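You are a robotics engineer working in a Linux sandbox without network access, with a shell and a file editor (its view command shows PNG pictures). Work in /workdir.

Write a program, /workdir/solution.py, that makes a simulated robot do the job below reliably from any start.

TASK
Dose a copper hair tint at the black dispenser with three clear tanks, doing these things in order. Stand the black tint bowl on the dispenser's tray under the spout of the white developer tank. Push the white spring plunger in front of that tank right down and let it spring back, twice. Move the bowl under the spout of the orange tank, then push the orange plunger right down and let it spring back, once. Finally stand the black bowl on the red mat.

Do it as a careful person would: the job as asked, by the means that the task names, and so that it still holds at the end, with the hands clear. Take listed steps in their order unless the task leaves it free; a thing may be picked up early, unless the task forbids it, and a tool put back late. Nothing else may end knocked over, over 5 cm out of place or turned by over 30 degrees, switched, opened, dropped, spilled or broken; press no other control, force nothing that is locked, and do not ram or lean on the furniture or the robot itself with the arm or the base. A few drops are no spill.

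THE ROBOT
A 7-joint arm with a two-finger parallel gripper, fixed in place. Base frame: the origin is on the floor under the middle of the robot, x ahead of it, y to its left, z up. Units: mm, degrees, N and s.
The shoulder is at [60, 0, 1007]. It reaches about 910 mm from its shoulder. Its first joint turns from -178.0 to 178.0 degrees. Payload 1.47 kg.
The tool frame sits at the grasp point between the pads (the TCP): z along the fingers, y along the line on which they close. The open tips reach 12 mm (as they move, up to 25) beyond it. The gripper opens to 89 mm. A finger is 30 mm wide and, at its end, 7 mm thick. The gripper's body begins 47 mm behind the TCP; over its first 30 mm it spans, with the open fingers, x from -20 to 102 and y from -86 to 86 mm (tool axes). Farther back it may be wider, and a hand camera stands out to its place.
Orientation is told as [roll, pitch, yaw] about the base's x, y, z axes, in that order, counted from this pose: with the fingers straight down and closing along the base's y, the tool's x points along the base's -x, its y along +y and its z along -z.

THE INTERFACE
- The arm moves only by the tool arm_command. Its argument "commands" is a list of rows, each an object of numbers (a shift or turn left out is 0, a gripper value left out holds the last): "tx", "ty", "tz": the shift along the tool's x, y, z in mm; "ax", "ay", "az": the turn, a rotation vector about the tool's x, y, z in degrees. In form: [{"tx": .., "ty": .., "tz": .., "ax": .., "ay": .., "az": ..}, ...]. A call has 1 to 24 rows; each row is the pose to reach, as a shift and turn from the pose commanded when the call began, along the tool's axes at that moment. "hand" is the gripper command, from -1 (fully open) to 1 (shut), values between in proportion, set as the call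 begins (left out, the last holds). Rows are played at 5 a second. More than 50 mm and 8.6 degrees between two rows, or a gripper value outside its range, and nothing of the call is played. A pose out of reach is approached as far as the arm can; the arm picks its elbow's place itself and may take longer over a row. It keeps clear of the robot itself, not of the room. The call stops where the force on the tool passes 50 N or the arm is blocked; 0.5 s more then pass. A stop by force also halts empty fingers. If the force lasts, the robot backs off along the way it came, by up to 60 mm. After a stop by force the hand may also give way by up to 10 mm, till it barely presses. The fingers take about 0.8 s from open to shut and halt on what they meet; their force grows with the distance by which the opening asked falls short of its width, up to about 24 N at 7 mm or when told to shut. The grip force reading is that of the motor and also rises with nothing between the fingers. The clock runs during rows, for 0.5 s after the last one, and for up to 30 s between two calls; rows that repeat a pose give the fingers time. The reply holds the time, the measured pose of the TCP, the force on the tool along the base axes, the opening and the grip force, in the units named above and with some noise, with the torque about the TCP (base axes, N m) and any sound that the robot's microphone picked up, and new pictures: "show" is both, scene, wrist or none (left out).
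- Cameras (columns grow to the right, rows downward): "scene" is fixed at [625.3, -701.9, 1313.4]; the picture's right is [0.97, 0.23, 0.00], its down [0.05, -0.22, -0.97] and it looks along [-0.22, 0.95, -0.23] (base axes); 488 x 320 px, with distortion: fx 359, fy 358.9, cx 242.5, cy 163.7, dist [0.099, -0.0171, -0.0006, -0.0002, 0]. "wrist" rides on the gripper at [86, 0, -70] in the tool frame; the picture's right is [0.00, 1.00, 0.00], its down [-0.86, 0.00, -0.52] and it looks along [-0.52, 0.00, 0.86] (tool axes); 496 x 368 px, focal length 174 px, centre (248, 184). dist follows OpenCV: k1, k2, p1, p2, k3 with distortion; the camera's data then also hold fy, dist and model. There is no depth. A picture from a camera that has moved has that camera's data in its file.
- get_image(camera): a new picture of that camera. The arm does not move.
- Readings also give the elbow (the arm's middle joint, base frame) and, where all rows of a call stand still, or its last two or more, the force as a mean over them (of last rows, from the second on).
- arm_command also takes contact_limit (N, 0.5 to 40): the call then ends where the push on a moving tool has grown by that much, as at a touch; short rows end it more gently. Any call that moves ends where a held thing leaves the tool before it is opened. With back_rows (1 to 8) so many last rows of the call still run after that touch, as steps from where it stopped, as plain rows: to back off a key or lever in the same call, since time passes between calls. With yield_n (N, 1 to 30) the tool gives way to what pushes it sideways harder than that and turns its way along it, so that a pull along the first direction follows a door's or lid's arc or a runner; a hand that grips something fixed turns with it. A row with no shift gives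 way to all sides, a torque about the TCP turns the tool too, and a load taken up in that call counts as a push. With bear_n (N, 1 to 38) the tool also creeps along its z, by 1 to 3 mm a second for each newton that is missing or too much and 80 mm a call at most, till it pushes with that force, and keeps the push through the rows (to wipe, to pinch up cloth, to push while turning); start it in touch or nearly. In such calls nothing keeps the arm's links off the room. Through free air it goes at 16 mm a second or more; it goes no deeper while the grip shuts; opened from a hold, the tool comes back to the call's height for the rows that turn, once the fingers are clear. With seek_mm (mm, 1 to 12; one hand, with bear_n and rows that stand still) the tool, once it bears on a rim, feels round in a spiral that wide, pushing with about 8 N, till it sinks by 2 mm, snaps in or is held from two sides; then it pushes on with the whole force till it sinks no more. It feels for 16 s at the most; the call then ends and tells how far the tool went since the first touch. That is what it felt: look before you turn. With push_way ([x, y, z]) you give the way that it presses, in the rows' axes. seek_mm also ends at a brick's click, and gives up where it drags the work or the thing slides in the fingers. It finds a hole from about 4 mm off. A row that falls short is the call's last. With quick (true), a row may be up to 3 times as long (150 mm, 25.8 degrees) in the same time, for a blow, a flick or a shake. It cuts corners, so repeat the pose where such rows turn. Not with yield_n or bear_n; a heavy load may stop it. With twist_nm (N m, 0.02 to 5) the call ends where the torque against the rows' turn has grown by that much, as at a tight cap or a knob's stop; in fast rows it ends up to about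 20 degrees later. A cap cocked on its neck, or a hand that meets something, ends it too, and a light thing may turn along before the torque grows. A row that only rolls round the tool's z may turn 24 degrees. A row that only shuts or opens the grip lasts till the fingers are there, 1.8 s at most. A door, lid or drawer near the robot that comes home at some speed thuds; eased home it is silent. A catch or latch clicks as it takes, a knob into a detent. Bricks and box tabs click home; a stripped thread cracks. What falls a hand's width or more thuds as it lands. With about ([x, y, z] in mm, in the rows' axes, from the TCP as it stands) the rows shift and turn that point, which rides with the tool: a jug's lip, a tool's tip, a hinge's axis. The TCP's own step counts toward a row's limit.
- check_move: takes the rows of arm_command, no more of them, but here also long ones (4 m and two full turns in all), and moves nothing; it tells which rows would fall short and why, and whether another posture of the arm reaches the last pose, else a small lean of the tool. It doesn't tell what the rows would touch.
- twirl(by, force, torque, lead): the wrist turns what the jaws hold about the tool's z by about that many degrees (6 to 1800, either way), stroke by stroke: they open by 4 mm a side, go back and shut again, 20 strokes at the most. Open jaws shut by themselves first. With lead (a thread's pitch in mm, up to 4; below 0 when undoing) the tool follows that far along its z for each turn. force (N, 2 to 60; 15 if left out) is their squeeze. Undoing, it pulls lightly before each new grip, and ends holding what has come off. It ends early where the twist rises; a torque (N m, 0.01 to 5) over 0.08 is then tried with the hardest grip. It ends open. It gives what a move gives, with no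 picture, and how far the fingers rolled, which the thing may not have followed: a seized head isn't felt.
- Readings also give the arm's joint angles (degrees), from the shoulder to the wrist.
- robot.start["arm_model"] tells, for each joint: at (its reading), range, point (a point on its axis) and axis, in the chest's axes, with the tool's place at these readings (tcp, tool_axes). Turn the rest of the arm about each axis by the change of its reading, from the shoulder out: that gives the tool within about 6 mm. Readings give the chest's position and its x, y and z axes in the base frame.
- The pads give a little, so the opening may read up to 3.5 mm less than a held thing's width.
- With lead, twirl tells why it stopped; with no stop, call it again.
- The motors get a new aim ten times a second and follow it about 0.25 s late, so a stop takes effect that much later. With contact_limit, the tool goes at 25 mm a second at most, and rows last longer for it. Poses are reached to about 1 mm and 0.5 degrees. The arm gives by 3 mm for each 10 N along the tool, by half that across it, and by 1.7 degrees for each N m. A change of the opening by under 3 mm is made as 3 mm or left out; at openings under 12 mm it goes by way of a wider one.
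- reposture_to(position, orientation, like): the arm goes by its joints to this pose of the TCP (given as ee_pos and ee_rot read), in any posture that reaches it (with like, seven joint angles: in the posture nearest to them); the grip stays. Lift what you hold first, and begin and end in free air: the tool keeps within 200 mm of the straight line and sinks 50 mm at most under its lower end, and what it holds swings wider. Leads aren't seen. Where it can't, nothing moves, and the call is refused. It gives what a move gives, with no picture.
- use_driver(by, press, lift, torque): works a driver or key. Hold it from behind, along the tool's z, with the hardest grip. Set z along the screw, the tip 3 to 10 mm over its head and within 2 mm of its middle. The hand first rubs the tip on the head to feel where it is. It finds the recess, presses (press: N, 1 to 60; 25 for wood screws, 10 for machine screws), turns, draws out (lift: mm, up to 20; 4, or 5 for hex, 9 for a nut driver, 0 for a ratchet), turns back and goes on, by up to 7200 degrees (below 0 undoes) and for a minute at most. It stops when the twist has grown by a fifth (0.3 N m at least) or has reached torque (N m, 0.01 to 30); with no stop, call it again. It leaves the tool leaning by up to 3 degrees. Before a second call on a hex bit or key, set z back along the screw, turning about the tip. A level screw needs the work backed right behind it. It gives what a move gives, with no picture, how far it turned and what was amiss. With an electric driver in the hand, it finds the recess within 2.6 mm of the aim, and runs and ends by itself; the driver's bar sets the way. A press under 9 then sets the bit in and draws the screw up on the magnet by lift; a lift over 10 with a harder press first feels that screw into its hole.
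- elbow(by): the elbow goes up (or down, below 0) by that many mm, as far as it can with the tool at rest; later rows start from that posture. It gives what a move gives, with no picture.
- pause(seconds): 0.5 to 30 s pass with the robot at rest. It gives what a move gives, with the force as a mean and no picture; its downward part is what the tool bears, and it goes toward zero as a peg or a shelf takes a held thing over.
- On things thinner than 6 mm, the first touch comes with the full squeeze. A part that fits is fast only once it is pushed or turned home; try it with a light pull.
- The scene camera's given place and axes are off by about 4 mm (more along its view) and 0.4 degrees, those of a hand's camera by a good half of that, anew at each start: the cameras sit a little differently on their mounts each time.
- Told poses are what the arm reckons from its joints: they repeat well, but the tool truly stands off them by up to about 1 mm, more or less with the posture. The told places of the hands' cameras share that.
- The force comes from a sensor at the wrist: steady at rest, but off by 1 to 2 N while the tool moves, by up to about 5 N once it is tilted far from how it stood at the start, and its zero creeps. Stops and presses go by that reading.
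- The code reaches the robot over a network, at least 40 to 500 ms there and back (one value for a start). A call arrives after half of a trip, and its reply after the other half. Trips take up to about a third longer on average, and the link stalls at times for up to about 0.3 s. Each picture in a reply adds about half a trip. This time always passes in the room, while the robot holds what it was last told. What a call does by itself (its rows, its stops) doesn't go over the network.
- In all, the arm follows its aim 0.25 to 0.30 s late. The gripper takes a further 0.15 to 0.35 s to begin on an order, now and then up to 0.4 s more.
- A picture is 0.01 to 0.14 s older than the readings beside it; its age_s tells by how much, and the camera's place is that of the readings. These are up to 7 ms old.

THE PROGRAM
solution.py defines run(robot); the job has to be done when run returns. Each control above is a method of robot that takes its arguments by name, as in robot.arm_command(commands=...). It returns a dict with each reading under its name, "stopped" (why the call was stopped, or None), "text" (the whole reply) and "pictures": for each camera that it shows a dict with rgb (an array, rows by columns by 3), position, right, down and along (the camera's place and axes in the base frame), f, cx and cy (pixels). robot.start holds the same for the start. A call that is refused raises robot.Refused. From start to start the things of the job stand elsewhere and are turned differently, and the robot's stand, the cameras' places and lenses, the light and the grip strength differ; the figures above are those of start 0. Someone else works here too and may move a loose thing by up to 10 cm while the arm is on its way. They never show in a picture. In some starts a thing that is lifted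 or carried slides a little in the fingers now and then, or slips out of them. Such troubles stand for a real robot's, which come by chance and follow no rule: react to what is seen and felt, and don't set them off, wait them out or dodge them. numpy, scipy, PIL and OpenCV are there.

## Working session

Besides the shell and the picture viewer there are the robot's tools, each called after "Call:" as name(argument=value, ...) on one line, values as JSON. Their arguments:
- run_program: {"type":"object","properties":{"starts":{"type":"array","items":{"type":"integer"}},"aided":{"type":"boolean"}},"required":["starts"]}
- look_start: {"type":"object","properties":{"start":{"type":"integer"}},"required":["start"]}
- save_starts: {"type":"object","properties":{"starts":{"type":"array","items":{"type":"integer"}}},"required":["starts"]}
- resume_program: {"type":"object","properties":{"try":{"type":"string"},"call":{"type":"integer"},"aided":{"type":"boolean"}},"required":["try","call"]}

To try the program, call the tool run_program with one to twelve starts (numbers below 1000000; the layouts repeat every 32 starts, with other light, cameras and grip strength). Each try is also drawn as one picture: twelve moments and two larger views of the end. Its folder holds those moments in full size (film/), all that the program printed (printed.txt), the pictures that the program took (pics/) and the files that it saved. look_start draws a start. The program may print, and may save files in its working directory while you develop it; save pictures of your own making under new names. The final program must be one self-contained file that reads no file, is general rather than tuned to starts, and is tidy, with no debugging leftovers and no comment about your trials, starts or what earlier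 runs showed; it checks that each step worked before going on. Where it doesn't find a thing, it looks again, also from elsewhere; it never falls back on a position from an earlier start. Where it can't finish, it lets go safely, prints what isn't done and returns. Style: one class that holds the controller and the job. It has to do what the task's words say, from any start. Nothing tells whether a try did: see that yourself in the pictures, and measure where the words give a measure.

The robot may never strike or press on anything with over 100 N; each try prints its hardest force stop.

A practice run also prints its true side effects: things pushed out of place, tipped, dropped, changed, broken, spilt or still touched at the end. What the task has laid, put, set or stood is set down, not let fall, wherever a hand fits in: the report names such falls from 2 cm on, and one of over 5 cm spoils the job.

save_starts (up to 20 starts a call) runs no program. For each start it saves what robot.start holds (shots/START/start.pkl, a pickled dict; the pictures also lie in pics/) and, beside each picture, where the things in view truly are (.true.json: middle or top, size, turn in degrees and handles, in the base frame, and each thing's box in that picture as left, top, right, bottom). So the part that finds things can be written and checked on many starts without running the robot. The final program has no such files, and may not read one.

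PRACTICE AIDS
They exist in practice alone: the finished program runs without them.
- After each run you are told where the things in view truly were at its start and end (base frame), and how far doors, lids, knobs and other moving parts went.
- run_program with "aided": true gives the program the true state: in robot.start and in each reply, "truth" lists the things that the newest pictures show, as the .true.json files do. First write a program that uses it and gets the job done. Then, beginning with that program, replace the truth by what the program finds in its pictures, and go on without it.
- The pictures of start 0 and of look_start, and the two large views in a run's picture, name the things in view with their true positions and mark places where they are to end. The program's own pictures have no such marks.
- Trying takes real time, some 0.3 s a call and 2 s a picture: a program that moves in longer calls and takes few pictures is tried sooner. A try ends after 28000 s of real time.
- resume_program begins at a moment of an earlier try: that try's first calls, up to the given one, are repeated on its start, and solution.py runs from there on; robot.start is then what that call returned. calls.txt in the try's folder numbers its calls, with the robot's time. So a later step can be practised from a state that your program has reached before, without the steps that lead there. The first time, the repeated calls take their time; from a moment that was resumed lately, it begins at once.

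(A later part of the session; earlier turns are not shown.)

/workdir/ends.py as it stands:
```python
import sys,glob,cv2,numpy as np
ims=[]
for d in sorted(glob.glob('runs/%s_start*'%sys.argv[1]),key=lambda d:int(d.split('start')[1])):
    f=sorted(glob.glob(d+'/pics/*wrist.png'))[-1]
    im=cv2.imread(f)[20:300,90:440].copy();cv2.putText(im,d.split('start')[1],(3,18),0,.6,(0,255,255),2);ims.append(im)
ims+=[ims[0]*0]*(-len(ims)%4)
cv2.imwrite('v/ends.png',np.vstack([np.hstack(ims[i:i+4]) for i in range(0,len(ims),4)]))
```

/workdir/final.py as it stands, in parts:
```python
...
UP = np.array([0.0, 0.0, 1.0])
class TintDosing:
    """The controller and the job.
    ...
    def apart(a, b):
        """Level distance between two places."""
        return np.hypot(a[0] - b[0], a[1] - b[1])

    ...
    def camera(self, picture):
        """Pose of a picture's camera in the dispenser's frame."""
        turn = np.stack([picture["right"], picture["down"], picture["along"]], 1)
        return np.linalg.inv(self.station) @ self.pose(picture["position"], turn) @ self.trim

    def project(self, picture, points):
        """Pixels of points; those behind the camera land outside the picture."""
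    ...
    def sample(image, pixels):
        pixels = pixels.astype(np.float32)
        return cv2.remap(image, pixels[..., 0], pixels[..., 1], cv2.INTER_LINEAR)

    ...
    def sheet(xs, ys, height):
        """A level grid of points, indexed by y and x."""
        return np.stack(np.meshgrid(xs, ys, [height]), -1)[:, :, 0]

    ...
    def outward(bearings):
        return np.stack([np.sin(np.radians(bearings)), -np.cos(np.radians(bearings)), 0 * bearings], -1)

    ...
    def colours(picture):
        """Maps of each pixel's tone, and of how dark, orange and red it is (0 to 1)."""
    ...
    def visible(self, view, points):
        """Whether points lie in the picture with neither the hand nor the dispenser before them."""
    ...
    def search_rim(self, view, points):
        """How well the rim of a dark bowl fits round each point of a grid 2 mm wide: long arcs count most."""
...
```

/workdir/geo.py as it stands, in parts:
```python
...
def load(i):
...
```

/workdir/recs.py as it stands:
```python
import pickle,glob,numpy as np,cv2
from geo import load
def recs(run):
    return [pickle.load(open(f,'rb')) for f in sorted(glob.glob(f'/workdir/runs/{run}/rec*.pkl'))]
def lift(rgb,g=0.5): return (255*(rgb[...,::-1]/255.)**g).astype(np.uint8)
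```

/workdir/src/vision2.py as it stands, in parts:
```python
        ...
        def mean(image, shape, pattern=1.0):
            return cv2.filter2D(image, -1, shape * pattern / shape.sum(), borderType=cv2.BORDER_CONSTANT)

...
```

Call:
run_program(starts=[78,79,80,81,82,83,84,85,86,87,88,89])

```text
start 78: the program ran to its end; ended at 206 s after 86 calls; force stops 0; side effects: none; picture: runs/008_start78/film.png
truly, at the start (base frame, mm): tint bowl middle [342.0, -403.0, 905.0], turned 151.0 degrees; tray under the cream developer spout top [325.0, -645.0, 892.0], turned 180.0 degrees; cream developer pump middle [325.0, -645.0, 1113.0], slid to -0.0 (shut 0.0, open 22.0); tray under the copper tint spout top [180.0, -645.0, 892.0], turned 180.0 degrees; copper tint pump middle [180.0, -645.0, 1113.0], slid to -0.0 (shut 0.0, open 22.0); heat mat middle [105.0, -409.0, 883.0], turned 180.0 degrees; brown tint pump middle [35.0, -645.0, 1113.0], slid to -0.0 (shut 0.0, open 22.0)
truly, at the end (base frame, mm): tint bowl middle [94.0, -401.0, 912.0], turned 161.0 degrees; tray under the cream developer spout top [325.0, -645.0, 892.0], turned 180.0 degrees; cream developer pump middle [325.0, -645.0, 1113.0], slid to -0.0 (shut 0.0, open 22.0); tray under the copper tint spout top [180.0, -645.0, 892.0], turned 180.0 degrees; copper tint pump middle [180.0, -645.0, 1113.0], slid to -0.0 (shut 0.0, open 22.0); heat mat middle [105.0, -409.0, 883.0], turned 180.0 degrees; brown tint pump middle [35.0, -645.0, 1113.0], slid to -0.0 (shut 0.0, open 22.0); tint dispenser middle [180.0, -680.0, 1072.0], turned 180.0 degrees; test strand tile middle [-80.0, -420.0, 883.0], turned 180.0 degrees
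truly, parts that move: cream developer pump slides from 0 (shut) to 22 (open) mm: -0 at the start, -0 to 22 on the way, -0 at the end; copper tint pump slides from 0 (shut) to 22 (open) mm: -0 at the start, -0 to 22 on the way, -0 at the end; brown tint pump slides from 0 (shut) to 22 (open) mm: -0 at the start, -0 to -0 on the way, -0 at the end; tinting chest first drawer slides from 0 (shut) to 376 (open) mm: 0 at the start, 0 to 0 on the way, 0 at the end; tint mixer head slides from 0 (shut) to 105 (open) mm: -0 at the start, -0 to -0 on the way, -0 at the end; tinting chest second drawer slides from 0 (shut) to 376 (open) mm: 0 at the start, 0 to 0 on the way, 0 at the end; tint mixer paddle turns from 0 (shut) to 360 (open) degrees: -0 at the start, -0 to -0 on the way, -0 at the end; tint mixer start button slides from 0 (shut) to 2 (open) mm: -0 at the start, -0 to -0 on the way, -0 at the end
The tint is dosed and the bowl stands on the mat.
clock 205.6 calls 86 cpu 26

start 79: the program ran to its end; ended at 206 s after 88 calls; force stops 0; side effects: none; picture: runs/008_start79/film.png
truly, at the start (base frame, mm): tint bowl middle [315.0, -378.0, 905.0], turned -32.0 degrees; tray under the cream developer spout top [474.0, -580.0, 892.0], turned -135.0 degrees; cream developer pump middle [474.0, -580.0, 1113.0], slid to -0.0 (shut 0.0, open 22.0); tray under the copper tint spout top [371.0, -682.0, 892.0], turned -135.0 degrees; copper tint pump middle [371.0, -682.0, 1113.0], slid to -0.0 (shut 0.0, open 22.0); heat mat middle [151.0, -568.0, 883.0], turned -135.0 degrees
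truly, at the end (base frame, mm): tint bowl middle [141.0, -581.0, 912.0], turned -125.0 degrees; tray under the cream developer spout top [474.0, -580.0, 892.0], turned -135.0 degrees; cream developer pump middle [474.0, -580.0, 1113.0], slid to -0.0 (shut 0.0, open 22.0); tray under the copper tint spout top [371.0, -682.0, 892.0], turned -135.0 degrees; copper tint pump middle [371.0, -682.0, 1113.0], slid to -0.0 (shut 0.0, open 22.0); heat mat middle [151.0, -568.0, 883.0], turned -135.0 degrees; brown tint pump middle [269.0, -785.0, 1113.0], slid to -0.0 (shut 0.0, open 22.0); tint dispenser middle [396.0, -707.0, 1072.0], turned -135.0 degrees
truly, parts that move: cream developer pump slides from 0 (shut) to 22 (open) mm: -0 at the start, -0 to 22 on the way, -0 at the end; copper tint pump slides from 0 (shut) to 22 (open) mm: -0 at the start, -0 to 22 on the way, -0 at the end; brown tint pump slides from 0 (shut) to 22 (open) mm: -0 at the start, -0 to -0 on the way, -0 at the end; tinting chest first drawer slides from 0 (shut) to 376 (open) mm: 0 at the start, 0 to 0 on the way, 0 at the end; tint mixer paddle turns from 0 (shut) to 360 (open) degrees: -0 at the start, -0 to -0 on the way, -0 at the end; tint mixer head slides from 0 (shut) to 105 (open) mm: -0 at the start, -0 to -0 on the way, -0 at the end; tinting chest second drawer slides from 0 (shut) to 376 (open) mm: 0 at the start, 0 to 0 on the way, 0 at the end; tint mixer start button slides from 0 (shut) to 2 (open) mm: -0 at the start, -0 to -0 on the way, -0 at the end
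The tint is dosed and the bowl stands on the mat.
clock 206.0 calls 88 cpu 23

start 80: the program ran to its end; ended at 238 s after 95 calls; force stops 0; side effects: none; picture: runs/008_start80/film.png
truly, at the start (base frame, mm): tint bowl middle [354.0, -251.0, 905.0], turned 159.0 degrees; tray under the cream developer spout top [595.0, -225.0, 892.0], turned -90.0 degrees; cream developer pump middle [595.0, -225.0, 1113.0], slid to -0.0 (shut 0.0, open 22.0); tray under the copper tint spout top [595.0, -370.0, 892.0], turned -90.0 degrees; copper tint pump middle [595.0, -370.0, 1113.0], slid to -0.0 (shut 0.0, open 22.0); heat mat middle [359.0, -445.0, 883.0], turned -90.0 degrees
truly, at the end (base frame, mm): tint bowl middle [370.0, -433.0, 912.0], turned 39.0 degrees; tray under the cream developer spout top [595.0, -225.0, 892.0], turned -90.0 degrees; cream developer pump middle [595.0, -225.0, 1113.0], slid to -0.0 (shut 0.0, open 22.0); tray under the copper tint spout top [595.0, -370.0, 892.0], turned -90.0 degrees; copper tint pump middle [595.0, -370.0, 1113.0], slid to -0.0 (shut 0.0, open 22.0); heat mat middle [359.0, -445.0, 883.0], turned -90.0 degrees; brown tint pump middle [595.0, -515.0, 1113.0], slid to -0.0 (shut 0.0, open 22.0); tint dispenser middle [630.0, -370.0, 1072.0], turned -90.0 degrees
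truly, parts that move: cream developer pump slides from 0 (shut) to 22 (open) mm: -0 at the start, -0 to 22 on the way, -0 at the end; copper tint pump slides from 0 (shut) to 22 (open) mm: -0 at the start, -0 to 22 on the way, -0 at the end; brown tint pump slides from 0 (shut) to 22 (open) mm: -0 at the start, -0 to -0 on the way, -0 at the end; tinting chest first drawer slides from 0 (shut) to 376 (open) mm: 0 at the start, 0 to 0 on the way, 0 at the end; tint mixer paddle turns from 0 (shut) to 360 (open) degrees: -0 at the start, -0 to -0 on the way, -0 at the end; tint mixer head slides from 0 (shut) to 105 (open) mm: -0 at the start, -0 to -0 on the way, -0 at the end; tint mixer start button slides from 0 (shut) to 2 (open) mm: -0 at the start, -0 to -0 on the way, -0 at the end
The tint is dosed and the bowl stands on the mat.
clock 237.5 calls 95 cpu 22

start 81: the program ran to its end; ended at 188 s after 87 calls; force stops 0; side effects: none; picture: runs/008_start81/film.png
truly, at the start (base frame, mm): tint bowl middle [450.0, -457.0, 905.0], turned 3.0 degrees; tray under the cream developer spout top [475.0, -695.0, 892.0], turned 180.0 degrees; cream developer pump middle [475.0, -695.0, 1113.0], slid to -0.0 (shut 0.0, open 22.0); tray under the copper tint spout top [330.0, -695.0, 892.0], turned 180.0 degrees; copper tint pump middle [330.0, -695.0, 1113.0], slid to -0.0 (shut 0.0, open 22.0); heat mat middle [255.0, -459.0, 883.0], turned 180.0 degrees
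truly, at the end (base frame, mm): tint bowl middle [263.0, -465.0, 912.0], turned -23.0 degrees; tray under the cream developer spout top [475.0, -695.0, 892.0], turned -180.0 degrees; cream developer pump middle [475.0, -695.0, 1113.0], slid to -0.0 (shut 0.0, open 22.0); tray under the copper tint spout top [330.0, -695.0, 892.0], turned -180.0 degrees; copper tint pump middle [330.0, -695.0, 1113.0], slid to -0.0 (shut 0.0, open 22.0); heat mat middle [255.0, -459.0, 883.0], turned -180.0 degrees; brown tint pump middle [185.0, -695.0, 1113.0], slid to -0.0 (shut 0.0, open 22.0); tint dispenser middle [330.0, -730.0, 1072.0], turned -180.0 degrees; test strand tile middle [70.0, -470.0, 883.0], turned 180.0 degrees; tint brush middle [70.0, -379.0, 884.0], turned -177.0 degrees
truly, parts that move: cream developer pump slides from 0 (shut) to 22 (open) mm: -0 at the start, -0 to 22 on the way, -0 at the end; copper tint pump slides from 0 (shut) to 22 (open) mm: -0 at the start, -0 to 22 on the way, -0 at the end; brown tint pump slides from 0 (shut) to 22 (open) mm: -0 at the start, -0 to -0 on the way, -0 at the end; tinting chest first drawer slides from 0 (shut) to 376 (open) mm: 0 at the start, 0 to 0 on the way, 0 at the end; tint mixer paddle turns from 0 (shut) to 360 (open) degrees: -0 at the start, -0 to -0 on the way, -0 at the end; tint mixer head slides from 0 (shut) to 105 (open) mm: -0 at the start, -0 to -0 on the way, -0 at the end; tinting chest second drawer slides from 0 (shut) to 376 (open) mm: 0 at the start, 0 to 0 on the way, 0 at the end; tint mixer start button slides from 0 (shut) to 2 (open) mm: -0 at the start, -0 to -0 on the way, -0 at the end
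The tint is dosed and the bowl stands on the mat.
clock 187.5 calls 87 cpu 22

start 82: the program ran to its end; ended at 197 s after 92 calls; force stops 0; side effects: none; picture: runs/008_start82/film.png
truly, at the start (base frame, mm): tint bowl middle [419.0, -85.0, 905.0], turned 90.0 degrees; tray under the cream developer spout top [695.0, -125.0, 892.0], turned -90.0 degrees; cream developer pump middle [695.0, -125.0, 1113.0], slid to -0.0 (shut 0.0, open 22.0); tray under the copper tint spout top [695.0, -270.0, 892.0], turned -90.0 degrees; copper tint pump middle [695.0, -270.0, 1113.0], slid to -0.0 (shut 0.0, open 22.0); heat mat middle [459.0, -345.0, 883.0], turned -90.0 degrees
truly, at the end (base frame, mm): tint bowl middle [471.0, -336.0, 912.0], turned 32.0 degrees; tray under the cream developer spout top [695.0, -125.0, 892.0], turned -90.0 degrees; cream developer pump middle [695.0, -125.0, 1113.0], slid to -0.0 (shut 0.0, open 22.0); tray under the copper tint spout top [695.0, -270.0, 892.0], turned -90.0 degrees; copper tint pump middle [695.0, -270.0, 1113.0], slid to -0.0 (shut 0.0, open 22.0); heat mat middle [459.0, -345.0, 883.0], turned -90.0 degrees; brown tint pump middle [695.0, -415.0, 1113.0], slid to -0.0 (shut 0.0, open 22.0); tint dispenser middle [730.0, -270.0, 1072.0], turned -90.0 degrees
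truly, parts that move: cream developer pump slides from 0 (shut) to 22 (open) mm: -0 at the start, -0 to 22 on the way, -0 at the end; copper tint pump slides from 0 (shut) to 22 (open) mm: -0 at the start, -0 to 22 on the way, -0 at the end; brown tint pump slides from 0 (shut) to 22 (open) mm: -0 at the start, -0 to -0 on the way, -0 at the end; tinting chest first drawer slides from 0 (shut) to 376 (open) mm: 0 at the start, 0 to 0 on the way, 0 at the end; tint mixer paddle turns from 0 (shut) to 360 (open) degrees: -0 at the start, -0 to -0 on the way, -0 at the end; tint mixer head slides from 0 (shut) to 105 (open) mm: -0 at the start, -0 to -0 on the way, -0 at the end; tint mixer start button slides from 0 (shut) to 2 (open) mm: -0 at the start, -0 to -0 on the way, -0 at the end
The tint is dosed and the bowl stands on the mat.
clock 197.2 calls 92 cpu 26

start 83: the program ran to its end; ended at 187 s after 85 calls; force stops 0; side effects: none; picture: runs/008_start83/film.png
truly, at the start (base frame, mm): tint bowl middle [388.0, -411.0, 905.0], turned 90.0 degrees; tray under the cream developer spout top [425.0, -645.0, 892.0], turned 180.0 degrees; cream developer pump middle [425.0, -645.0, 1113.0], slid to -0.0 (shut 0.0, open 22.0); tray under the copper tint spout top [280.0, -645.0, 892.0], turned 180.0 degrees; copper tint pump middle [280.0, -645.0, 1113.0], slid to -0.0 (shut 0.0, open 22.0); heat mat middle [205.0, -409.0, 883.0], turned 180.0 degrees
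truly, at the end (base frame, mm): tint bowl middle [223.0, -401.0, 912.0], turned 14.0 degrees; tray under the cream developer spout top [425.0, -645.0, 892.0], turned 180.0 degrees; cream developer pump middle [425.0, -645.0, 1113.0], slid to -0.0 (shut 0.0, open 22.0); tray under the copper tint spout top [280.0, -645.0, 892.0], turned 180.0 degrees; copper tint pump middle [280.0, -645.0, 1113.0], slid to -0.0 (shut 0.0, open 22.0); heat mat middle [205.0, -409.0, 883.0], turned 180.0 degrees; brown tint pump middle [135.0, -645.0, 1113.0], slid to -0.0 (shut 0.0, open 22.0); tint dispenser middle [280.0, -680.0, 1072.0], turned 180.0 degrees
truly, parts that move: cream developer pump slides from 0 (shut) to 22 (open) mm: -0 at the start, -0 to 22 on the way, -0 at the end; copper tint pump slides from 0 (shut) to 22 (open) mm: -0 at the start, -0 to 22 on the way, -0 at the end; brown tint pump slides from 0 (shut) to 22 (open) mm: -0 at the start, -0 to -0 on the way, -0 at the end; tinting chest first drawer slides from 0 (shut) to 376 (open) mm: 0 at the start, 0 to 0 on the way, 0 at the end; tint mixer head slides from 0 (shut) to 105 (open) mm: -0 at the start, -0 to -0 on the way, -0 at the end; tinting chest second drawer slides from 0 (shut) to 376 (open) mm: 0 at the start, 0 to 0 on the way, 0 at the end; tint mixer paddle turns from 0 (shut) to 360 (open) degrees: -0 at the start, -0 to -0 on the way, -0 at the end; tint mixer start button slides from 0 (shut) to 2 (open) mm: -0 at the start, -0 to -0 on the way, -0 at the end
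The tint is dosed and the bowl stands on the mat.
clock 186.5 calls 85 cpu 18

start 84: the program ran to its end; ended at 201 s after 93 calls; force stops 0; side effects: none; picture: runs/008_start84/film.png
truly, at the start (base frame, mm): tint bowl middle [687.0, 14.0, 905.0], turned -67.0 degrees; tray under the cream developer spout top [827.0, -155.0, 892.0], turned -135.0 degrees; cream developer pump middle [827.0, -155.0, 1113.0], slid to -0.0 (shut 0.0, open 22.0); tray under the copper tint spout top [725.0, -258.0, 892.0], turned -135.0 degrees; copper tint pump middle [725.0, -258.0, 1113.0], slid to -0.0 (shut 0.0, open 22.0); heat mat middle [505.0, -144.0, 883.0], turned -135.0 degrees
truly, at the end (base frame, mm): tint bowl middle [494.0, -153.0, 912.0], turned -132.0 degrees; tray under the cream developer spout top [827.0, -155.0, 892.0], turned -135.0 degrees; cream developer pump middle [827.0, -155.0, 1113.0], slid to -0.0 (shut 0.0, open 22.0); tray under the copper tint spout top [725.0, -258.0, 892.0], turned -135.0 degrees; copper tint pump middle [725.0, -258.0, 1113.0], slid to -0.0 (shut 0.0, open 22.0); heat mat middle [505.0, -144.0, 883.0], turned -135.0 degrees; brown tint pump middle [622.0, -361.0, 1113.0], slid to -0.0 (shut 0.0, open 22.0); tint dispenser middle [750.0, -283.0, 1072.0], turned -135.0 degrees; test strand tile middle [382.0, -283.0, 883.0], turned -135.0 degrees
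truly, parts that move: cream developer pump slides from 0 (shut) to 22 (open) mm: -0 at the start, -0 to 22 on the way, -0 at the end; copper tint pump slides from 0 (shut) to 22 (open) mm: -0 at the start, -0 to 22 on the way, -0 at the end; brown tint pump slides from 0 (shut) to 22 (open) mm: -0 at the start, -0 to -0 on the way, -0 at the end; tint mixer head slides from 0 (shut) to 105 (open) mm: -0 at the start, -0 to -0 on the way, -0 at the end; tinting chest first drawer slides from 0 (shut) to 376 (open) mm: 0 at the start, 0 to 0 on the way, 0 at the end; tint mixer paddle turns from 0 (shut) to 360 (open) degrees: -0 at the start, -0 to -0 on the way, -0 at the end; tinting chest second drawer slides from 0 (shut) to 376 (open) mm: 0 at the start, 0 to 0 on the way, 0 at the end; tint mixer start button slides from 0 (shut) to 2 (open) mm: -0 at the start, -0 to -0 on the way, -0 at the end
The tint is dosed and the bowl stands on the mat.
clock 200.8 calls 93 cpu 22

start 85: the program ran to its end; ended at 200 s after 89 calls; force stops 0; side effects: none; picture: runs/008_start85/film.png
truly, at the start (base frame, mm): tint bowl middle [563.0, 9.0, 905.0], turned -37.0 degrees; tray under the cream developer spout top [686.0, -155.0, 892.0], turned -135.0 degrees; cream developer pump middle [686.0, -155.0, 1113.0], slid to -0.0 (shut 0.0, open 22.0); tray under the copper tint spout top [583.0, -258.0, 892.0], turned -135.0 degrees; copper tint pump middle [583.0, -258.0, 1113.0], slid to -0.0 (shut 0.0, open 22.0); heat mat middle [363.0, -144.0, 883.0], turned -135.0 degrees; brown tint pump middle [481.0, -361.0, 1113.0], slid to -0.0 (shut 0.0, open 22.0); tint mixer head middle [342.0, -511.0, 1040.0], slid to -0.0 (shut 0.0, open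 105.0); tint brush middle [176.0, -219.0, 884.0], turned -132.0 degrees; test strand tile middle [240.0, -283.0, 883.0], turned -135.0 degrees
truly, at the end (base frame, mm): tint bowl middle [352.0, -148.0, 912.0], turned -141.0 degrees; tray under the cream developer spout top [686.0, -155.0, 892.0], turned -135.0 degrees; cream developer pump middle [686.0, -155.0, 1113.0], slid to -0.0 (shut 0.0, open 22.0); tray under the copper tint spout top [583.0, -258.0, 892.0], turned -135.0 degrees; copper tint pump middle [583.0, -258.0, 1113.0], slid to -0.0 (shut 0.0, open 22.0); heat mat middle [363.0, -144.0, 883.0], turned -135.0 degrees; brown tint pump middle [481.0, -361.0, 1113.0], slid to -0.0 (shut 0.0, open 22.0); tint dispenser middle [608.0, -283.0, 1072.0], turned -135.0 degrees
truly, parts that move: cream developer pump slides from 0 (shut) to 22 (open) mm: -0 at the start, -0 to 22 on the way, -0 at the end; copper tint pump slides from 0 (shut) to 22 (open) mm: -0 at the start, -0 to 22 on the way, -0 at the end; brown tint pump slides from 0 (shut) to 22 (open) mm: -0 at the start, -0 to -0 on the way, -0 at the end; tint mixer head slides from 0 (shut) to 105 (open) mm: -0 at the start, -0 to -0 on the way, -0 at the end; tinting chest first drawer slides from 0 (shut) to 376 (open) mm: 0 at the start, 0 to 0 on the way, 0 at the end; tinting chest second drawer slides from 0 (shut) to 376 (open) mm: 0 at the start, 0 to 0 on the way, 0 at the end; tint mixer paddle turns from 0 (shut) to 360 (open) degrees: -0 at the start, -0 to -0 on the way, -0 at the end; tint mixer start button slides from 0 (shut) to 2 (open) mm: -0 at the start, -0 to -0 on the way, -0 at the end
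The tint is dosed and the bowl stands on the mat.
clock 200.1 calls 89 cpu 22

start 86: the program ran to its end; ended at 207 s after 91 calls; force stops 0; side effects: none; picture: runs/008_start86/film.png
truly, at the start (base frame, mm): tint bowl middle [531.0, -45.0, 905.0], turned 145.0 degrees; tray under the cream developer spout top [721.0, 120.0, 892.0], turned -45.0 degrees; cream developer pump middle [721.0, 120.0, 1113.0], slid to -0.0 (shut 0.0, open 22.0); tray under the copper tint spout top [824.0, 18.0, 892.0], turned -45.0 degrees; copper tint pump middle [824.0, 18.0, 1113.0], slid to -0.0 (shut 0.0, open 22.0); heat mat middle [710.0, -202.0, 883.0], turned -45.0 degrees
truly, at the end (base frame, mm): tint bowl middle [702.0, -189.0, 912.0], turned 122.0 degrees; tray under the cream developer spout top [721.0, 120.0, 892.0], turned -45.0 degrees; cream developer pump middle [721.0, 120.0, 1113.0], slid to -0.0 (shut 0.0, open 22.0); tray under the copper tint spout top [824.0, 18.0, 892.0], turned -45.0 degrees; copper tint pump middle [824.0, 18.0, 1113.0], slid to -0.0 (shut 0.0, open 22.0); heat mat middle [710.0, -202.0, 883.0], turned -45.0 degrees; brown tint pump middle [926.0, -84.0, 1113.0], slid to -0.0 (shut 0.0, open 22.0); tint dispenser middle [849.0, 43.0, 1072.0], turned -45.0 degrees
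truly, parts that move: cream developer pump slides from 0 (shut) to 22 (open) mm: -0 at the start, -0 to 22 on the way, -0 at the end; copper tint pump slides from 0 (shut) to 22 (open) mm: -0 at the start, -0 to 22 on the way, -0 at the end; brown tint pump slides from 0 (shut) to 22 (open) mm: -0 at the start, -0 to -0 on the way, -0 at the end; tinting chest first drawer slides from 0 (shut) to 376 (open) mm: 0 at the start, 0 to 0 on the way, 0 at the end; tinting chest second drawer slides from 0 (shut) to 376 (open) mm: 0 at the start, 0 to 0 on the way, 0 at the end; tint mixer paddle turns from 0 (shut) to 360 (open) degrees: -0 at the start, -0 to -0 on the way, -0 at the end; tint mixer head slides from 0 (shut) to 105 (open) mm: -0 at the start, -0 to -0 on the way, -0 at the end; tint mixer start button slides from 0 (shut) to 2 (open) mm: -0 at the start, -0 to -0 on the way, -0 at the end
The tint is dosed and the bowl stands on the mat.
clock 207.0 calls 91 cpu 21

start 87: the program ran to its end; ended at 205 s after 87 calls; force stops 0; side effects: none; picture: runs/008_start87/film.png
truly, at the start (base frame, mm): tint bowl middle [371.0, -295.0, 905.0], turned -80.0 degrees; tray under the cream developer spout top [545.0, -509.0, 892.0], turned -135.0 degrees; cream developer pump middle [545.0, -509.0, 1113.0], slid to -0.0 (shut 0.0, open 22.0); tray under the copper tint spout top [442.0, -612.0, 892.0], turned -135.0 degrees; copper tint pump middle [442.0, -612.0, 1113.0], slid to -0.0 (shut 0.0, open 22.0); heat mat middle [222.0, -498.0, 883.0], turned -135.0 degrees
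truly, at the end (base frame, mm): tint bowl middle [207.0, -499.0, 912.0], turned -167.0 degrees; tray under the cream developer spout top [545.0, -509.0, 892.0], turned -135.0 degrees; cream developer pump middle [545.0, -509.0, 1113.0], slid to -0.0 (shut 0.0, open 22.0); tray under the copper tint spout top [442.0, -612.0, 892.0], turned -135.0 degrees; copper tint pump middle [442.0, -612.0, 1113.0], slid to -0.0 (shut 0.0, open 22.0); heat mat middle [222.0, -498.0, 883.0], turned -135.0 degrees; brown tint pump middle [340.0, -714.0, 1113.0], slid to -0.0 (shut 0.0, open 22.0); tint dispenser middle [467.0, -636.0, 1072.0], turned -135.0 degrees
truly, parts that move: cream developer pump slides from 0 (shut) to 22 (open) mm: -0 at the start, -0 to 22 on the way, -0 at the end; copper tint pump slides from 0 (shut) to 22 (open) mm: -0 at the start, -0 to 22 on the way, -0 at the end; brown tint pump slides from 0 (shut) to 22 (open) mm: -0 at the start, -0 to -0 on the way, -0 at the end; tinting chest first drawer slides from 0 (shut) to 376 (open) mm: 0 at the start, 0 to 0 on the way, 0 at the end; tint mixer paddle turns from 0 (shut) to 360 (open) degrees: -0 at the start, -0 to -0 on the way, -0 at the end; tint mixer head slides from 0 (shut) to 105 (open) mm: -0 at the start, -0 to -0 on the way, -0 at the end; tinting chest second drawer slides from 0 (shut) to 376 (open) mm: 0 at the start, 0 to 0 on the way, 0 at the end; tint mixer start button slides from 0 (shut) to 2 (open) mm: -0 at the start, -0 to -0 on the way, -0 at the end
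The tint is dosed and the bowl stands on the mat.
clock 205.1 calls 87 cpu 25

start 88: the program ran to its end; ended at 198 s after 88 calls; force stops 0; side effects: none; picture: runs/008_start88/film.png
truly, at the start (base frame, mm): tint bowl middle [540.0, -414.0, 905.0], turned 66.0 degrees; tray under the cream developer spout top [525.0, -645.0, 892.0], turned 180.0 degrees; cream developer pump middle [525.0, -645.0, 1113.0], slid to -0.0 (shut 0.0, open 22.0); tray under the copper tint spout top [380.0, -645.0, 892.0], turned 180.0 degrees; copper tint pump middle [380.0, -645.0, 1113.0], slid to -0.0 (shut 0.0, open 22.0); heat mat middle [305.0, -409.0, 883.0], turned 180.0 degrees; tint brush middle [120.0, -330.0, 884.0], turned -177.0 degrees; brown tint pump middle [235.0, -645.0, 1113.0], slid to -0.0 (shut 0.0, open 22.0); test strand tile middle [120.0, -420.0, 883.0], turned 180.0 degrees
truly, at the end (base frame, mm): tint bowl middle [319.0, -411.0, 912.0], turned -22.0 degrees; tray under the cream developer spout top [525.0, -645.0, 892.0], turned 180.0 degrees; cream developer pump middle [525.0, -645.0, 1113.0], slid to -0.0 (shut 0.0, open 22.0); tray under the copper tint spout top [380.0, -645.0, 892.0], turned 180.0 degrees; copper tint pump middle [380.0, -645.0, 1113.0], slid to -0.0 (shut 0.0, open 22.0); heat mat middle [305.0, -409.0, 883.0], turned 180.0 degrees; brown tint pump middle [235.0, -645.0, 1113.0], slid to -0.0 (shut 0.0, open 22.0); tint dispenser middle [380.0, -680.0, 1072.0], turned 180.0 degrees; test strand tile middle [120.0, -420.0, 883.0], turned 180.0 degrees
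truly, parts that move: cream developer pump slides from 0 (shut) to 22 (open) mm: -0 at the start, -0 to 22 on the way, -0 at the end; copper tint pump slides from 0 (shut) to 22 (open) mm: -0 at the start, -0 to 22 on the way, -0 at the end; brown tint pump slides from 0 (shut) to 22 (open) mm: -0 at the start, -0 to -0 on the way, -0 at the end; tinting chest first drawer slides from 0 (shut) to 376 (open) mm: 0 at the start, 0 to 0 on the way, 0 at the end; tint mixer paddle turns from 0 (shut) to 360 (open) degrees: -0 at the start, -0 to -0 on the way, -0 at the end; tint mixer head slides from 0 (shut) to 105 (open) mm: -0 at the start, -0 to -0 on the way, -0 at the end; tinting chest second drawer slides from 0 (shut) to 376 (open) mm: 0 at the start, 0 to 0 on the way, 0 at the end; tint mixer start button slides from 0 (shut) to 2 (open) mm: -0 at the start, -0 to -0 on the way, -0 at the end
The tint is dosed and the bowl stands on the mat.
clock 198.1 calls 88 cpu 20

start 89: the program ran to its end; ended at 183 s after 86 calls; force stops 0; side effects: none; picture: runs/008_start89/film.png
truly, at the start (base frame, mm): tint bowl middle [433.0, -331.0, 905.0], turned -45.0 degrees; tray under the cream developer spout top [651.0, -92.0, 892.0], turned -45.0 degrees; cream developer pump middle [651.0, -92.0, 1113.0], slid to -0.0 (shut 0.0, open 22.0); tray under the copper tint spout top [753.0, -194.0, 892.0], turned -45.0 degrees; copper tint pump middle [753.0, -194.0, 1113.0], slid to -0.0 (shut 0.0, open 22.0); heat mat middle [639.0, -414.0, 883.0], turned -45.0 degrees
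truly, at the end (base frame, mm): tint bowl middle [650.0, -428.0, 912.0], turned -46.0 degrees; tray under the cream developer spout top [651.0, -92.0, 892.0], turned -45.0 degrees; cream developer pump middle [651.0, -92.0, 1113.0], slid to -0.0 (shut 0.0, open 22.0); tray under the copper tint spout top [753.0, -194.0, 892.0], turned -45.0 degrees; copper tint pump middle [753.0, -194.0, 1113.0], slid to -0.0 (shut 0.0, open 22.0); heat mat middle [639.0, -414.0, 883.0], turned -45.0 degrees; brown tint pump middle [856.0, -297.0, 1113.0], slid to -0.0 (shut 0.0, open 22.0); tint dispenser middle [778.0, -169.0, 1072.0], turned -45.0 degrees
truly, parts that move: cream developer pump slides from 0 (shut) to 22 (open) mm: -0 at the start, -0 to 22 on the way, -0 at the end; copper tint pump slides from 0 (shut) to 22 (open) mm: -0 at the start, -0 to 22 on the way, -0 at the end; brown tint pump slides from 0 (shut) to 22 (open) mm: -0 at the start, -0 to -0 on the way, -0 at the end; tinting chest first drawer slides from 0 (shut) to 376 (open) mm: 0 at the start, 0 to 0 on the way, 0 at the end; tinting chest second drawer slides from 0 (shut) to 376 (open) mm: 0 at the start, 0 to 0 on the way, 0 at the end; tint mixer paddle turns from 0 (shut) to 360 (open) degrees: -0 at the start, -0 to -0 on the way, -0 at the end; tint mixer head slides from 0 (shut) to 105 (open) mm: -0 at the start, -0 to -0 on the way, -0 at the end; tint mixer start button slides from 0 (shut) to 2 (open) mm: -0 at the start, -0 to -0 on the way, -0 at the end
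The tint is dosed and the bowl stands on the mat.
clock 183.3 calls 86 cpu 19
```

```bash
cd /workdir; python lg.py 008; python ends.py 008; grep -A22 "== carry to \[2" runs/007_start69/log.txt | cut -c1-150 | tail -15
```

```text
78 C P s s C P s C | min 0.56 clock 205.6 calls 86 cpu 26
79 C P s s C P s C | min 0.57 clock 206.0 calls 88 cpu 23
80 C P s s C P s C | min 0.54 clock 237.5 calls 95 cpu 22
81 moved(rec5 1mm 94deg) C P s s C P s C | min 0.48 clock 187.5 calls 87 cpu 22
82 moved(rec5 0mm 84deg) C P s s C P s C moved(rec18 5mm 4deg) | min 0.53 clock 197.2 calls 92 cpu 26
83 C P s s C P s C | min 0.62 clock 186.5 calls 85 cpu 18
84 nobowl(rec4 0.22 0.40) C P s s C P s C | min 0.44 clock 200.8 calls 93 cpu 22
85 C P s s C moved(rec9 5mm 0deg) P s nobowl(rec13 0.20 0.43) C | min 0.50 clock 200.1 calls 89 cpu 22
86 moved(rec5 2mm 100deg) C P s s C P s C moved(rec18 7mm 0deg) | min 0.49 clock 207.0 calls 91 cpu 21
87 C P s s C P s C | min 0.53 clock 205.1 calls 87 cpu 25
88 nobowl(rec4 0.26 0.39) C P s s C P s C | min 0.44 clock 198.1 calls 88 cpu 20
89 C P s s C moved(rec9 8mm 6deg) P s C | min 0.50 clock 183.3 calls 86 cpu 19
```

View /workdir/v/ends.png

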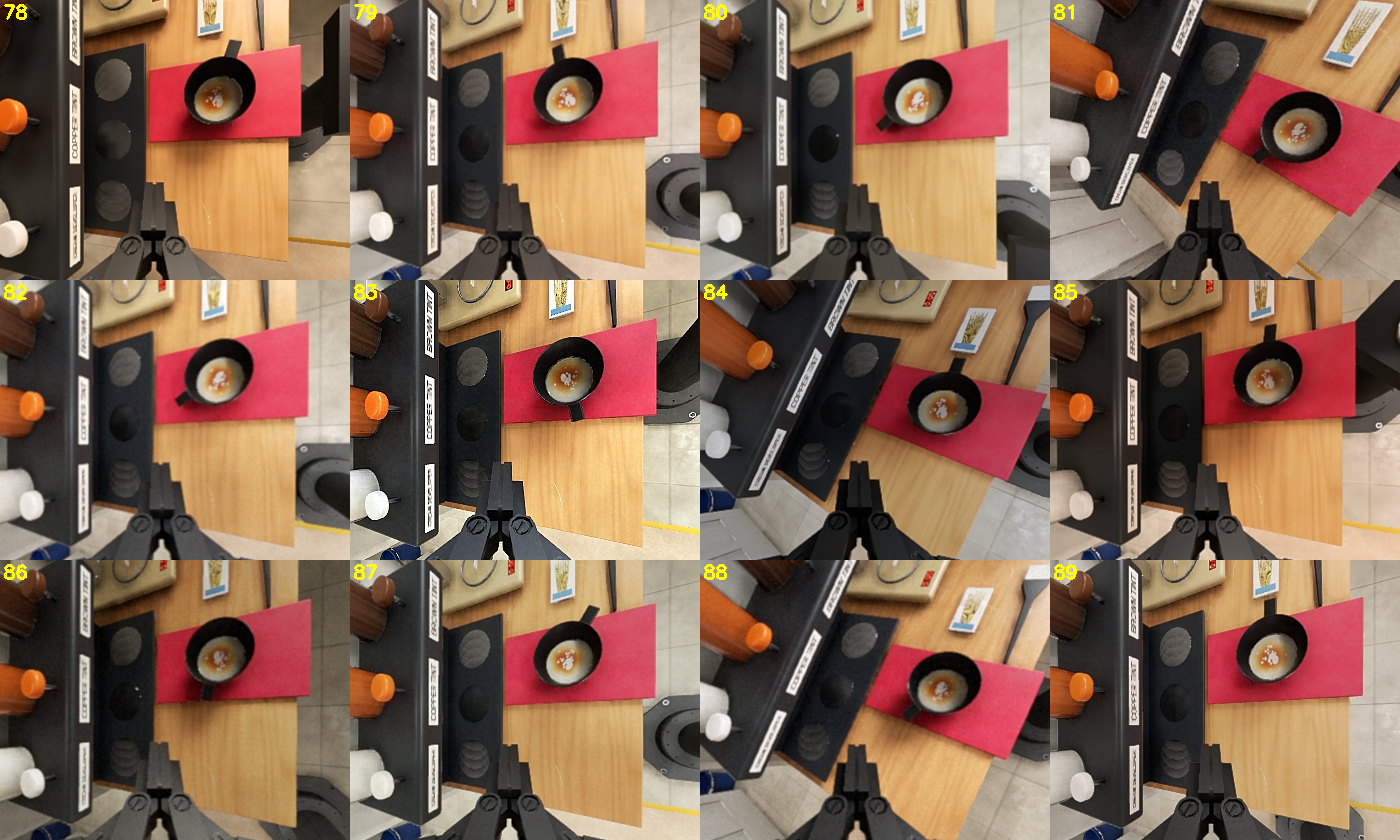

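```bash
cd /workdir; cat > t_stat.py <<'EOF'
import pickle,glob,sys,numpy as np,cv2
from geo import load
from final import TintDosing,UP
class Rb: start=load(0)[0]
J=TintDosing(Rb)
def data(pat='runs/00[6-8]_start*'):
    for d in sorted(glob.glob(pat)):
        R=[(f,pickle.load(open(f,'rb'))) for f in sorted(glob.glob(d+'/rec*.pkl'))]
        R=[(f,r) for f,r in R if r['tag']=='bowl']
        for i,(f,r) in enumerate(R):
            c=r['bowl'] if r['bowl'] is not None else R[i+1][1]['bowl']
            yield f,r,c
if __name__=='__main__':
    out=[]
    for f,r,c in data():
        J.station,J.trim=r['station'],r['trim'];v=r['v']
        P,M=[],[]
        for level, near, far in ((J.COUNTER + 3, -400, -80), (J.TRAY, -130, 40)):
            points = J.sheet(np.arange(-180.0, 480.0, 2.0), np.arange(near - 64.0, far + 64.0, 2.0), level + J.RIM_H)
            M.append(J.search_rim(v, points)[32:-32, 32:-32].ravel());P.append(points[32:-32, 32:-32].reshape(-1, 3))
        P,M=np.concatenate(P),np.concatenate(M);d=J.apart(P.T,c)
        k=np.where(d>30,M,0).argmax()
        out.append((f,'survey' if v['opening']<5 else 'close','tray' if c[1]>-80 else 'off',M[d<10].max(),M[k],P[k][:2]))
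    for a in('survey','close'):
        for b in('tray','off'):
            o=[x for x in out if x[1]==a and x[2]==b]
            print(a,b,len(o),'true',np.percentile([x[3] for x in o],[0,5,25,50]).round(2),'false',np.percentile([x[4] for x in o],[50,75,95,100]).round(2),'margin',np.sort([x[3]-x[4] for x in o])[:4].round(2))
            print('   low',[(x[0][9:-4],round(float(x[3]),2)) for x in sorted(o,key=lambda x:x[3])[:4]])
            print('   hi ',[(x[0][9:-4],round(float(x[4]),2),x[5].tolist()) for x in sorted(o,key=lambda x:-x[4])[:3]])
EOF
python t_stat.py
```

```text
survey tray 26 true [0.33 0.42 0.5  0.56] false [0.39 0.42 0.44 0.47] margin [-0.1  -0.06  0.01  0.07]
   low [('start85/rec013', 0.33), ('start76/rec013', 0.42), ('start88/rec013', 0.44), ('start84/rec013', 0.44)]
   hi  [('start76/rec013', 0.47, [24.0, -54.0]), ('start86/rec013', 0.44, [-44.0, -366.0]), ('start84/rec013', 0.43, [8.0, -46.0])]
survey off 78 true [0.   0.71 0.87 0.9 ] false [0.39 0.41 0.44 0.45] margin [-0.4  -0.39  0.28  0.29]
   low [('start84/rec004', 0.0), ('start88/rec004', 0.0), ('start69/rec004', 0.61), ('start80/rec004', 0.69)]
   hi  [('start77/rec005', 0.45, [252.0, -56.0]), ('start65/rec005', 0.45, [250.0, -54.0]), ('start89/rec005', 0.45, [252.0, -58.0])]
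close tray 156 true [0.48 0.52 0.58 0.62] false [0.36 0.39 0.44 0.48] margin [0.06 0.06 0.07 0.09]
   low [('start88/rec010', 0.48), ('start81/rec010', 0.48), ('start86/rec009', 0.49), ('start69/rec015', 0.49)]
   hi  [('start76/rec011', 0.48, [44.0, -62.0]), ('start77/rec009', 0.45, [218.0, -60.0]), ('start77/rec008', 0.45, [216.0, -26.0])]
close off 78 true [0.67 0.72 0.77 0.81] false [0.33 0.36 0.4  0.42] margin [0.27 0.28 0.33 0.33]
   low [('start72/rec016', 0.67), ('start64/rec016', 0.68), ('start69/rec016', 0.69), ('start82/rec016', 0.69)]
   hi  [('start82/rec016', 0.42, [44.0, -82.0]), ('start73/rec016', 0.41, [66.0, -62.0]), ('start64/rec016', 0.41, [44.0, -84.0])]
```

```bash
cd /workdir; cat > t_show2.py <<'EOF'
from t_stat import *
from recs import lift
ims=[]
for n,fp in [('008_start88/rec010',None),('008_start81/rec010',None),('008_start86/rec009',None),('007_start76/rec011',(44,-62)),('007_start77/rec009',(218,-60)),('008_start85/rec013',(8,-46))]:
    r=pickle.load(open('runs/%s.pkl'%n,'rb'));J.station,J.trim=r['station'],r['trim'];v=r['v']
    im=lift(v['rgb']).copy()
    if fp:
        for p in J.project(v,np.array([*fp,942])+59*J.outward(np.arange(0,360,15.))): cv2.circle(im,tuple(int(x) for x in p),1,(0,0,255),-1)
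    for p in J.project(v,r['bowl']+50*UP+59*J.outward(np.arange(0,360,30.))): cv2.circle(im,tuple(int(x) for x in p),1,(0,255,0),-1)
    ims.append(im)
cv2.imwrite('v/tab.png',np.vstack([np.hstack(ims[i:i+3]) for i in range(0,len(ims),3)]))
EOF
python t_show2.py
```

```text
(no output)
```

View /workdir/v/tab.png

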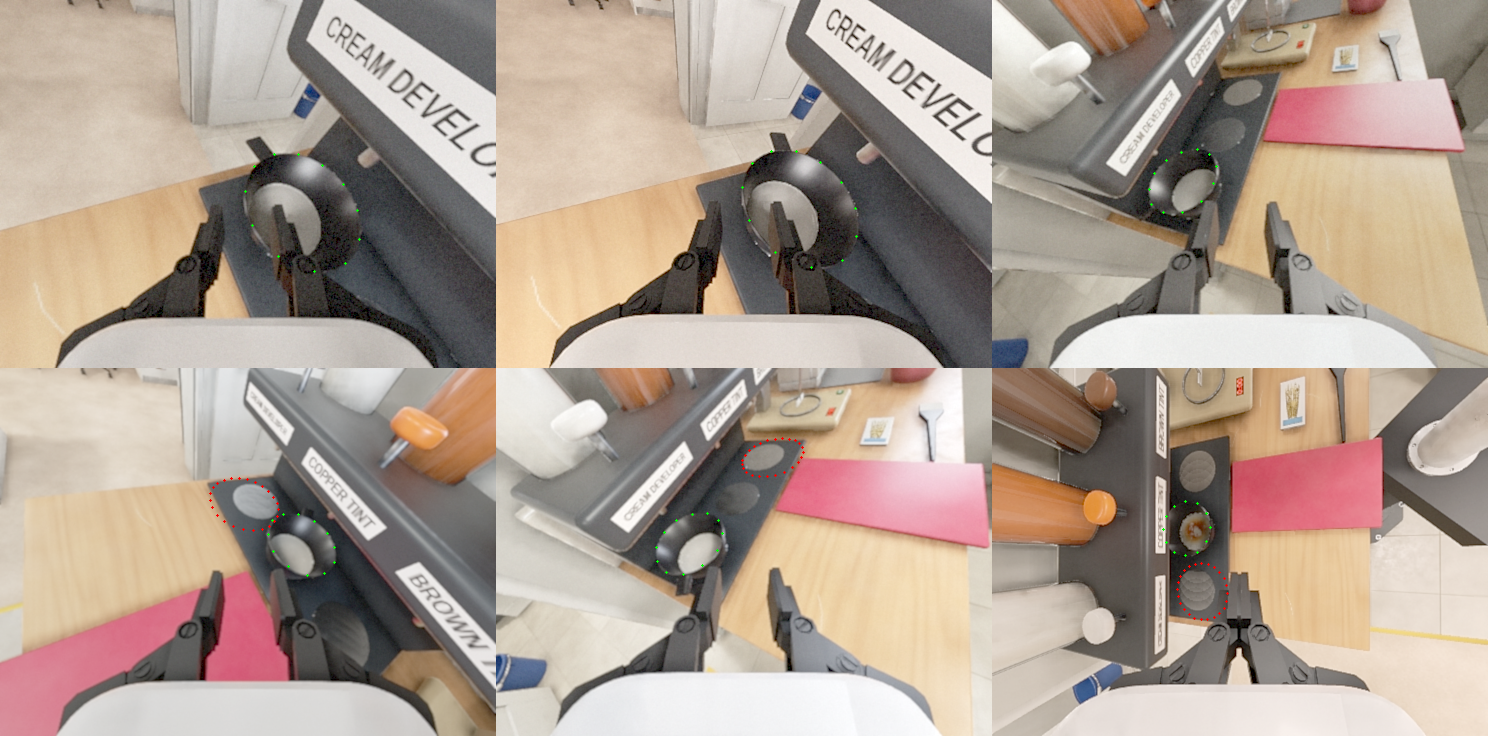

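```bash
cd /workdir; cat > t_rim.py <<'EOF'
from t_stat import *
from scipy.ndimage import uniform_filter1d
def search_rim(self, view, points, band, bonus, noise, blur):
        pixels, maps = self.project(view, points), self.colours(view)
        seen = cv2.erode(self.visible(view, points).astype(np.float32), np.ones((3, 3)))
        eye = self.camera(view)[:3, 3]
        x, y, _ = (eye + (points - eye) * (eye[2] - self.TRAY + 6) / (eye[2] - points[0, 0, 2])).transpose(2, 0, 1)
        off = (np.abs(np.maximum(np.abs(x - 145) - 218, -84 - y)) > band).astype(np.float32)
        tone = self.sample(maps["tone"], pixels)
        dx, dy = cv2.Sobel(tone, -1, 1, 0) * seen * off, cv2.Sobel(tone, -1, 0, 1) * seen * off
        xx, yy, xy = (cv2.GaussianBlur(image, (0, 0), blur) for image in (dx * dx, dy * dy, dx * dy))
        marks = []
        for x, y, _ in self.outward(np.arange(0, 360, 5)).tolist():
            fit = np.maximum((xx - yy) * (x * x - y * y) + 4 * xy * x * y, 0) / (xx + yy + noise ** 2)
            shift = np.array([[1, 0, -self.RIM_R / 2 * x], [0, 1, -self.RIM_R / 2 * y]])
            marks.append(cv2.warpAffine(fit ** 3 + 0.2 * (1 - seen*(off if bonus else 1)), shift, seen.shape[::-1]))
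        arcs = uniform_filter1d(marks, 6, axis=0, mode="wrap")
        rim = np.cbrt((arcs * np.roll(arcs, 6, 0) * np.roll(arcs, -6, 0)).mean(0))
        wall = np.abs(np.hypot(*np.mgrid[-56:57:2, -56:57:2]) - 52) < 4
        dark, shown = (cv2.filter2D(image, -1, wall / wall.sum())
                       for image in (seen * self.sample(maps["dark"], pixels), seen))
        return rim * np.clip(dark / (shown + 0.02) / 0.55, 0, 1) * (shown > 0.45)
D=[x for x in data() if x[2][1]>-80 or x[1]['v']['opening']<5]
for par in [(8,0,.05,.5),(8,1,.05,.5),(12,1,.05,.5),(12,1,.03,.5),(12,1,.03,.8)]:
    out=[]
    for f,r,c in D:
        J.station,J.trim=r['station'],r['trim'];v=r['v']
        points = J.sheet(np.arange(-180.0, 480.0, 2.0), np.arange(-130 - 64.0, 40 + 64.0, 2.0), 942)
        M=search_rim(J,v, points,*par)[32:-32, 32:-32].ravel();P=points[32:-32, 32:-32].reshape(-1, 3)
        d=J.apart(P.T,c);k=np.where(d>30,M,0).argmax()
        out.append((f,'survey' if v['opening']<5 else 'close',M[d<10].max() if c[1]>-80 else np.nan,M[k],P[k][:2]))
    print(par)
    for a in('survey','close'):
        o=[x for x in out if x[1]==a]
        print('  ',a,len(o),'true',np.nanpercentile([x[2] for x in o],[0,5,25,50]).round(2),'false',np.percentile([x[3] for x in o],[50,75,95,100]).round(2),'margin',np.sort([x[2]-x[3] for x in o])[:4].round(2),[(x[0][14:-4],x[4].tolist()) for x in sorted(o,key=lambda x:-x[3])[:2]])
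EOF
python t_rim.py
```

```text
(8, 0, 0.05, 0.5)
   survey 104 true [0.33 0.42 0.5  0.56] false [0.36 0.38 0.42 0.46] margin [-0.09 -0.04  0.01  0.08] [('76/rec013', [8.0, -40.0]), ('76/rec018', [10.0, -44.0])]
   close 156 true [0.43 0.49 0.56 0.59] false [0.34 0.37 0.41 0.46] margin [0.08 0.09 0.09 0.12] [('76/rec011', [42.0, -60.0]), ('70/rec011', [18.0, -50.0])]
(8, 1, 0.05, 0.5)
   survey 104 true [0.33 0.42 0.5  0.56] false [0.37 0.39 0.43 0.46] margin [-0.09 -0.04  0.    0.06] [('76/rec013', [8.0, -40.0]), ('76/rec018', [10.0, -44.0])]
   close 156 true [0.46 0.5  0.57 0.6 ] false [0.36 0.39 0.44 0.49] margin [0.03 0.05 0.07 0.09] [('76/rec011', [42.0, -60.0]), ('77/rec009', [218.0, -60.0])]
(12, 1, 0.05, 0.5)
   survey 104 true [0.33 0.42 0.5  0.56] false [0.37 0.39 0.43 0.46] margin [-0.09 -0.04  0.    0.06] [('76/rec013', [8.0, -40.0]), ('76/rec018', [10.0, -44.0])]
   close 156 true [0.43 0.5  0.55 0.59] false [0.35 0.38 0.43 0.46] margin [0.06 0.09 0.1  0.1 ] [('76/rec011', [42.0, -60.0]), ('77/rec009', [218.0, -60.0])]
(12, 1, 0.03, 0.5)
   survey 104 true [0.36 0.46 0.52 0.58] false [0.41 0.43 0.47 0.51] margin [-0.1  -0.04 -0.01  0.05] [('76/rec018', [10.0, -42.0]), ('76/rec013', [10.0, -40.0])]
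   close 156 true [0.44 0.51 0.57 0.61] false [0.39 0.42 0.46 0.48] margin [0.04 0.08 0.08 0.09] [('77/rec009', [220.0, -58.0]), ('76/rec011', [42.0, -60.0])]
(12, 1, 0.03, 0.8)
   survey 104 true [0.37 0.43 0.5  0.57] false [0.42 0.44 0.47 0.51] margin [-0.1  -0.07 -0.02  0.02] [('76/rec018', [10.0, -42.0]), ('76/rec013', [10.0, -40.0])]
   close 156 true [0.42 0.5  0.55 0.59] false [0.39 0.42 0.46 0.5 ] margin [0.02 0.05 0.06 0.06] [('77/rec009', [218.0, -58.0]), ('76/rec011', [42.0, -60.0])]
```

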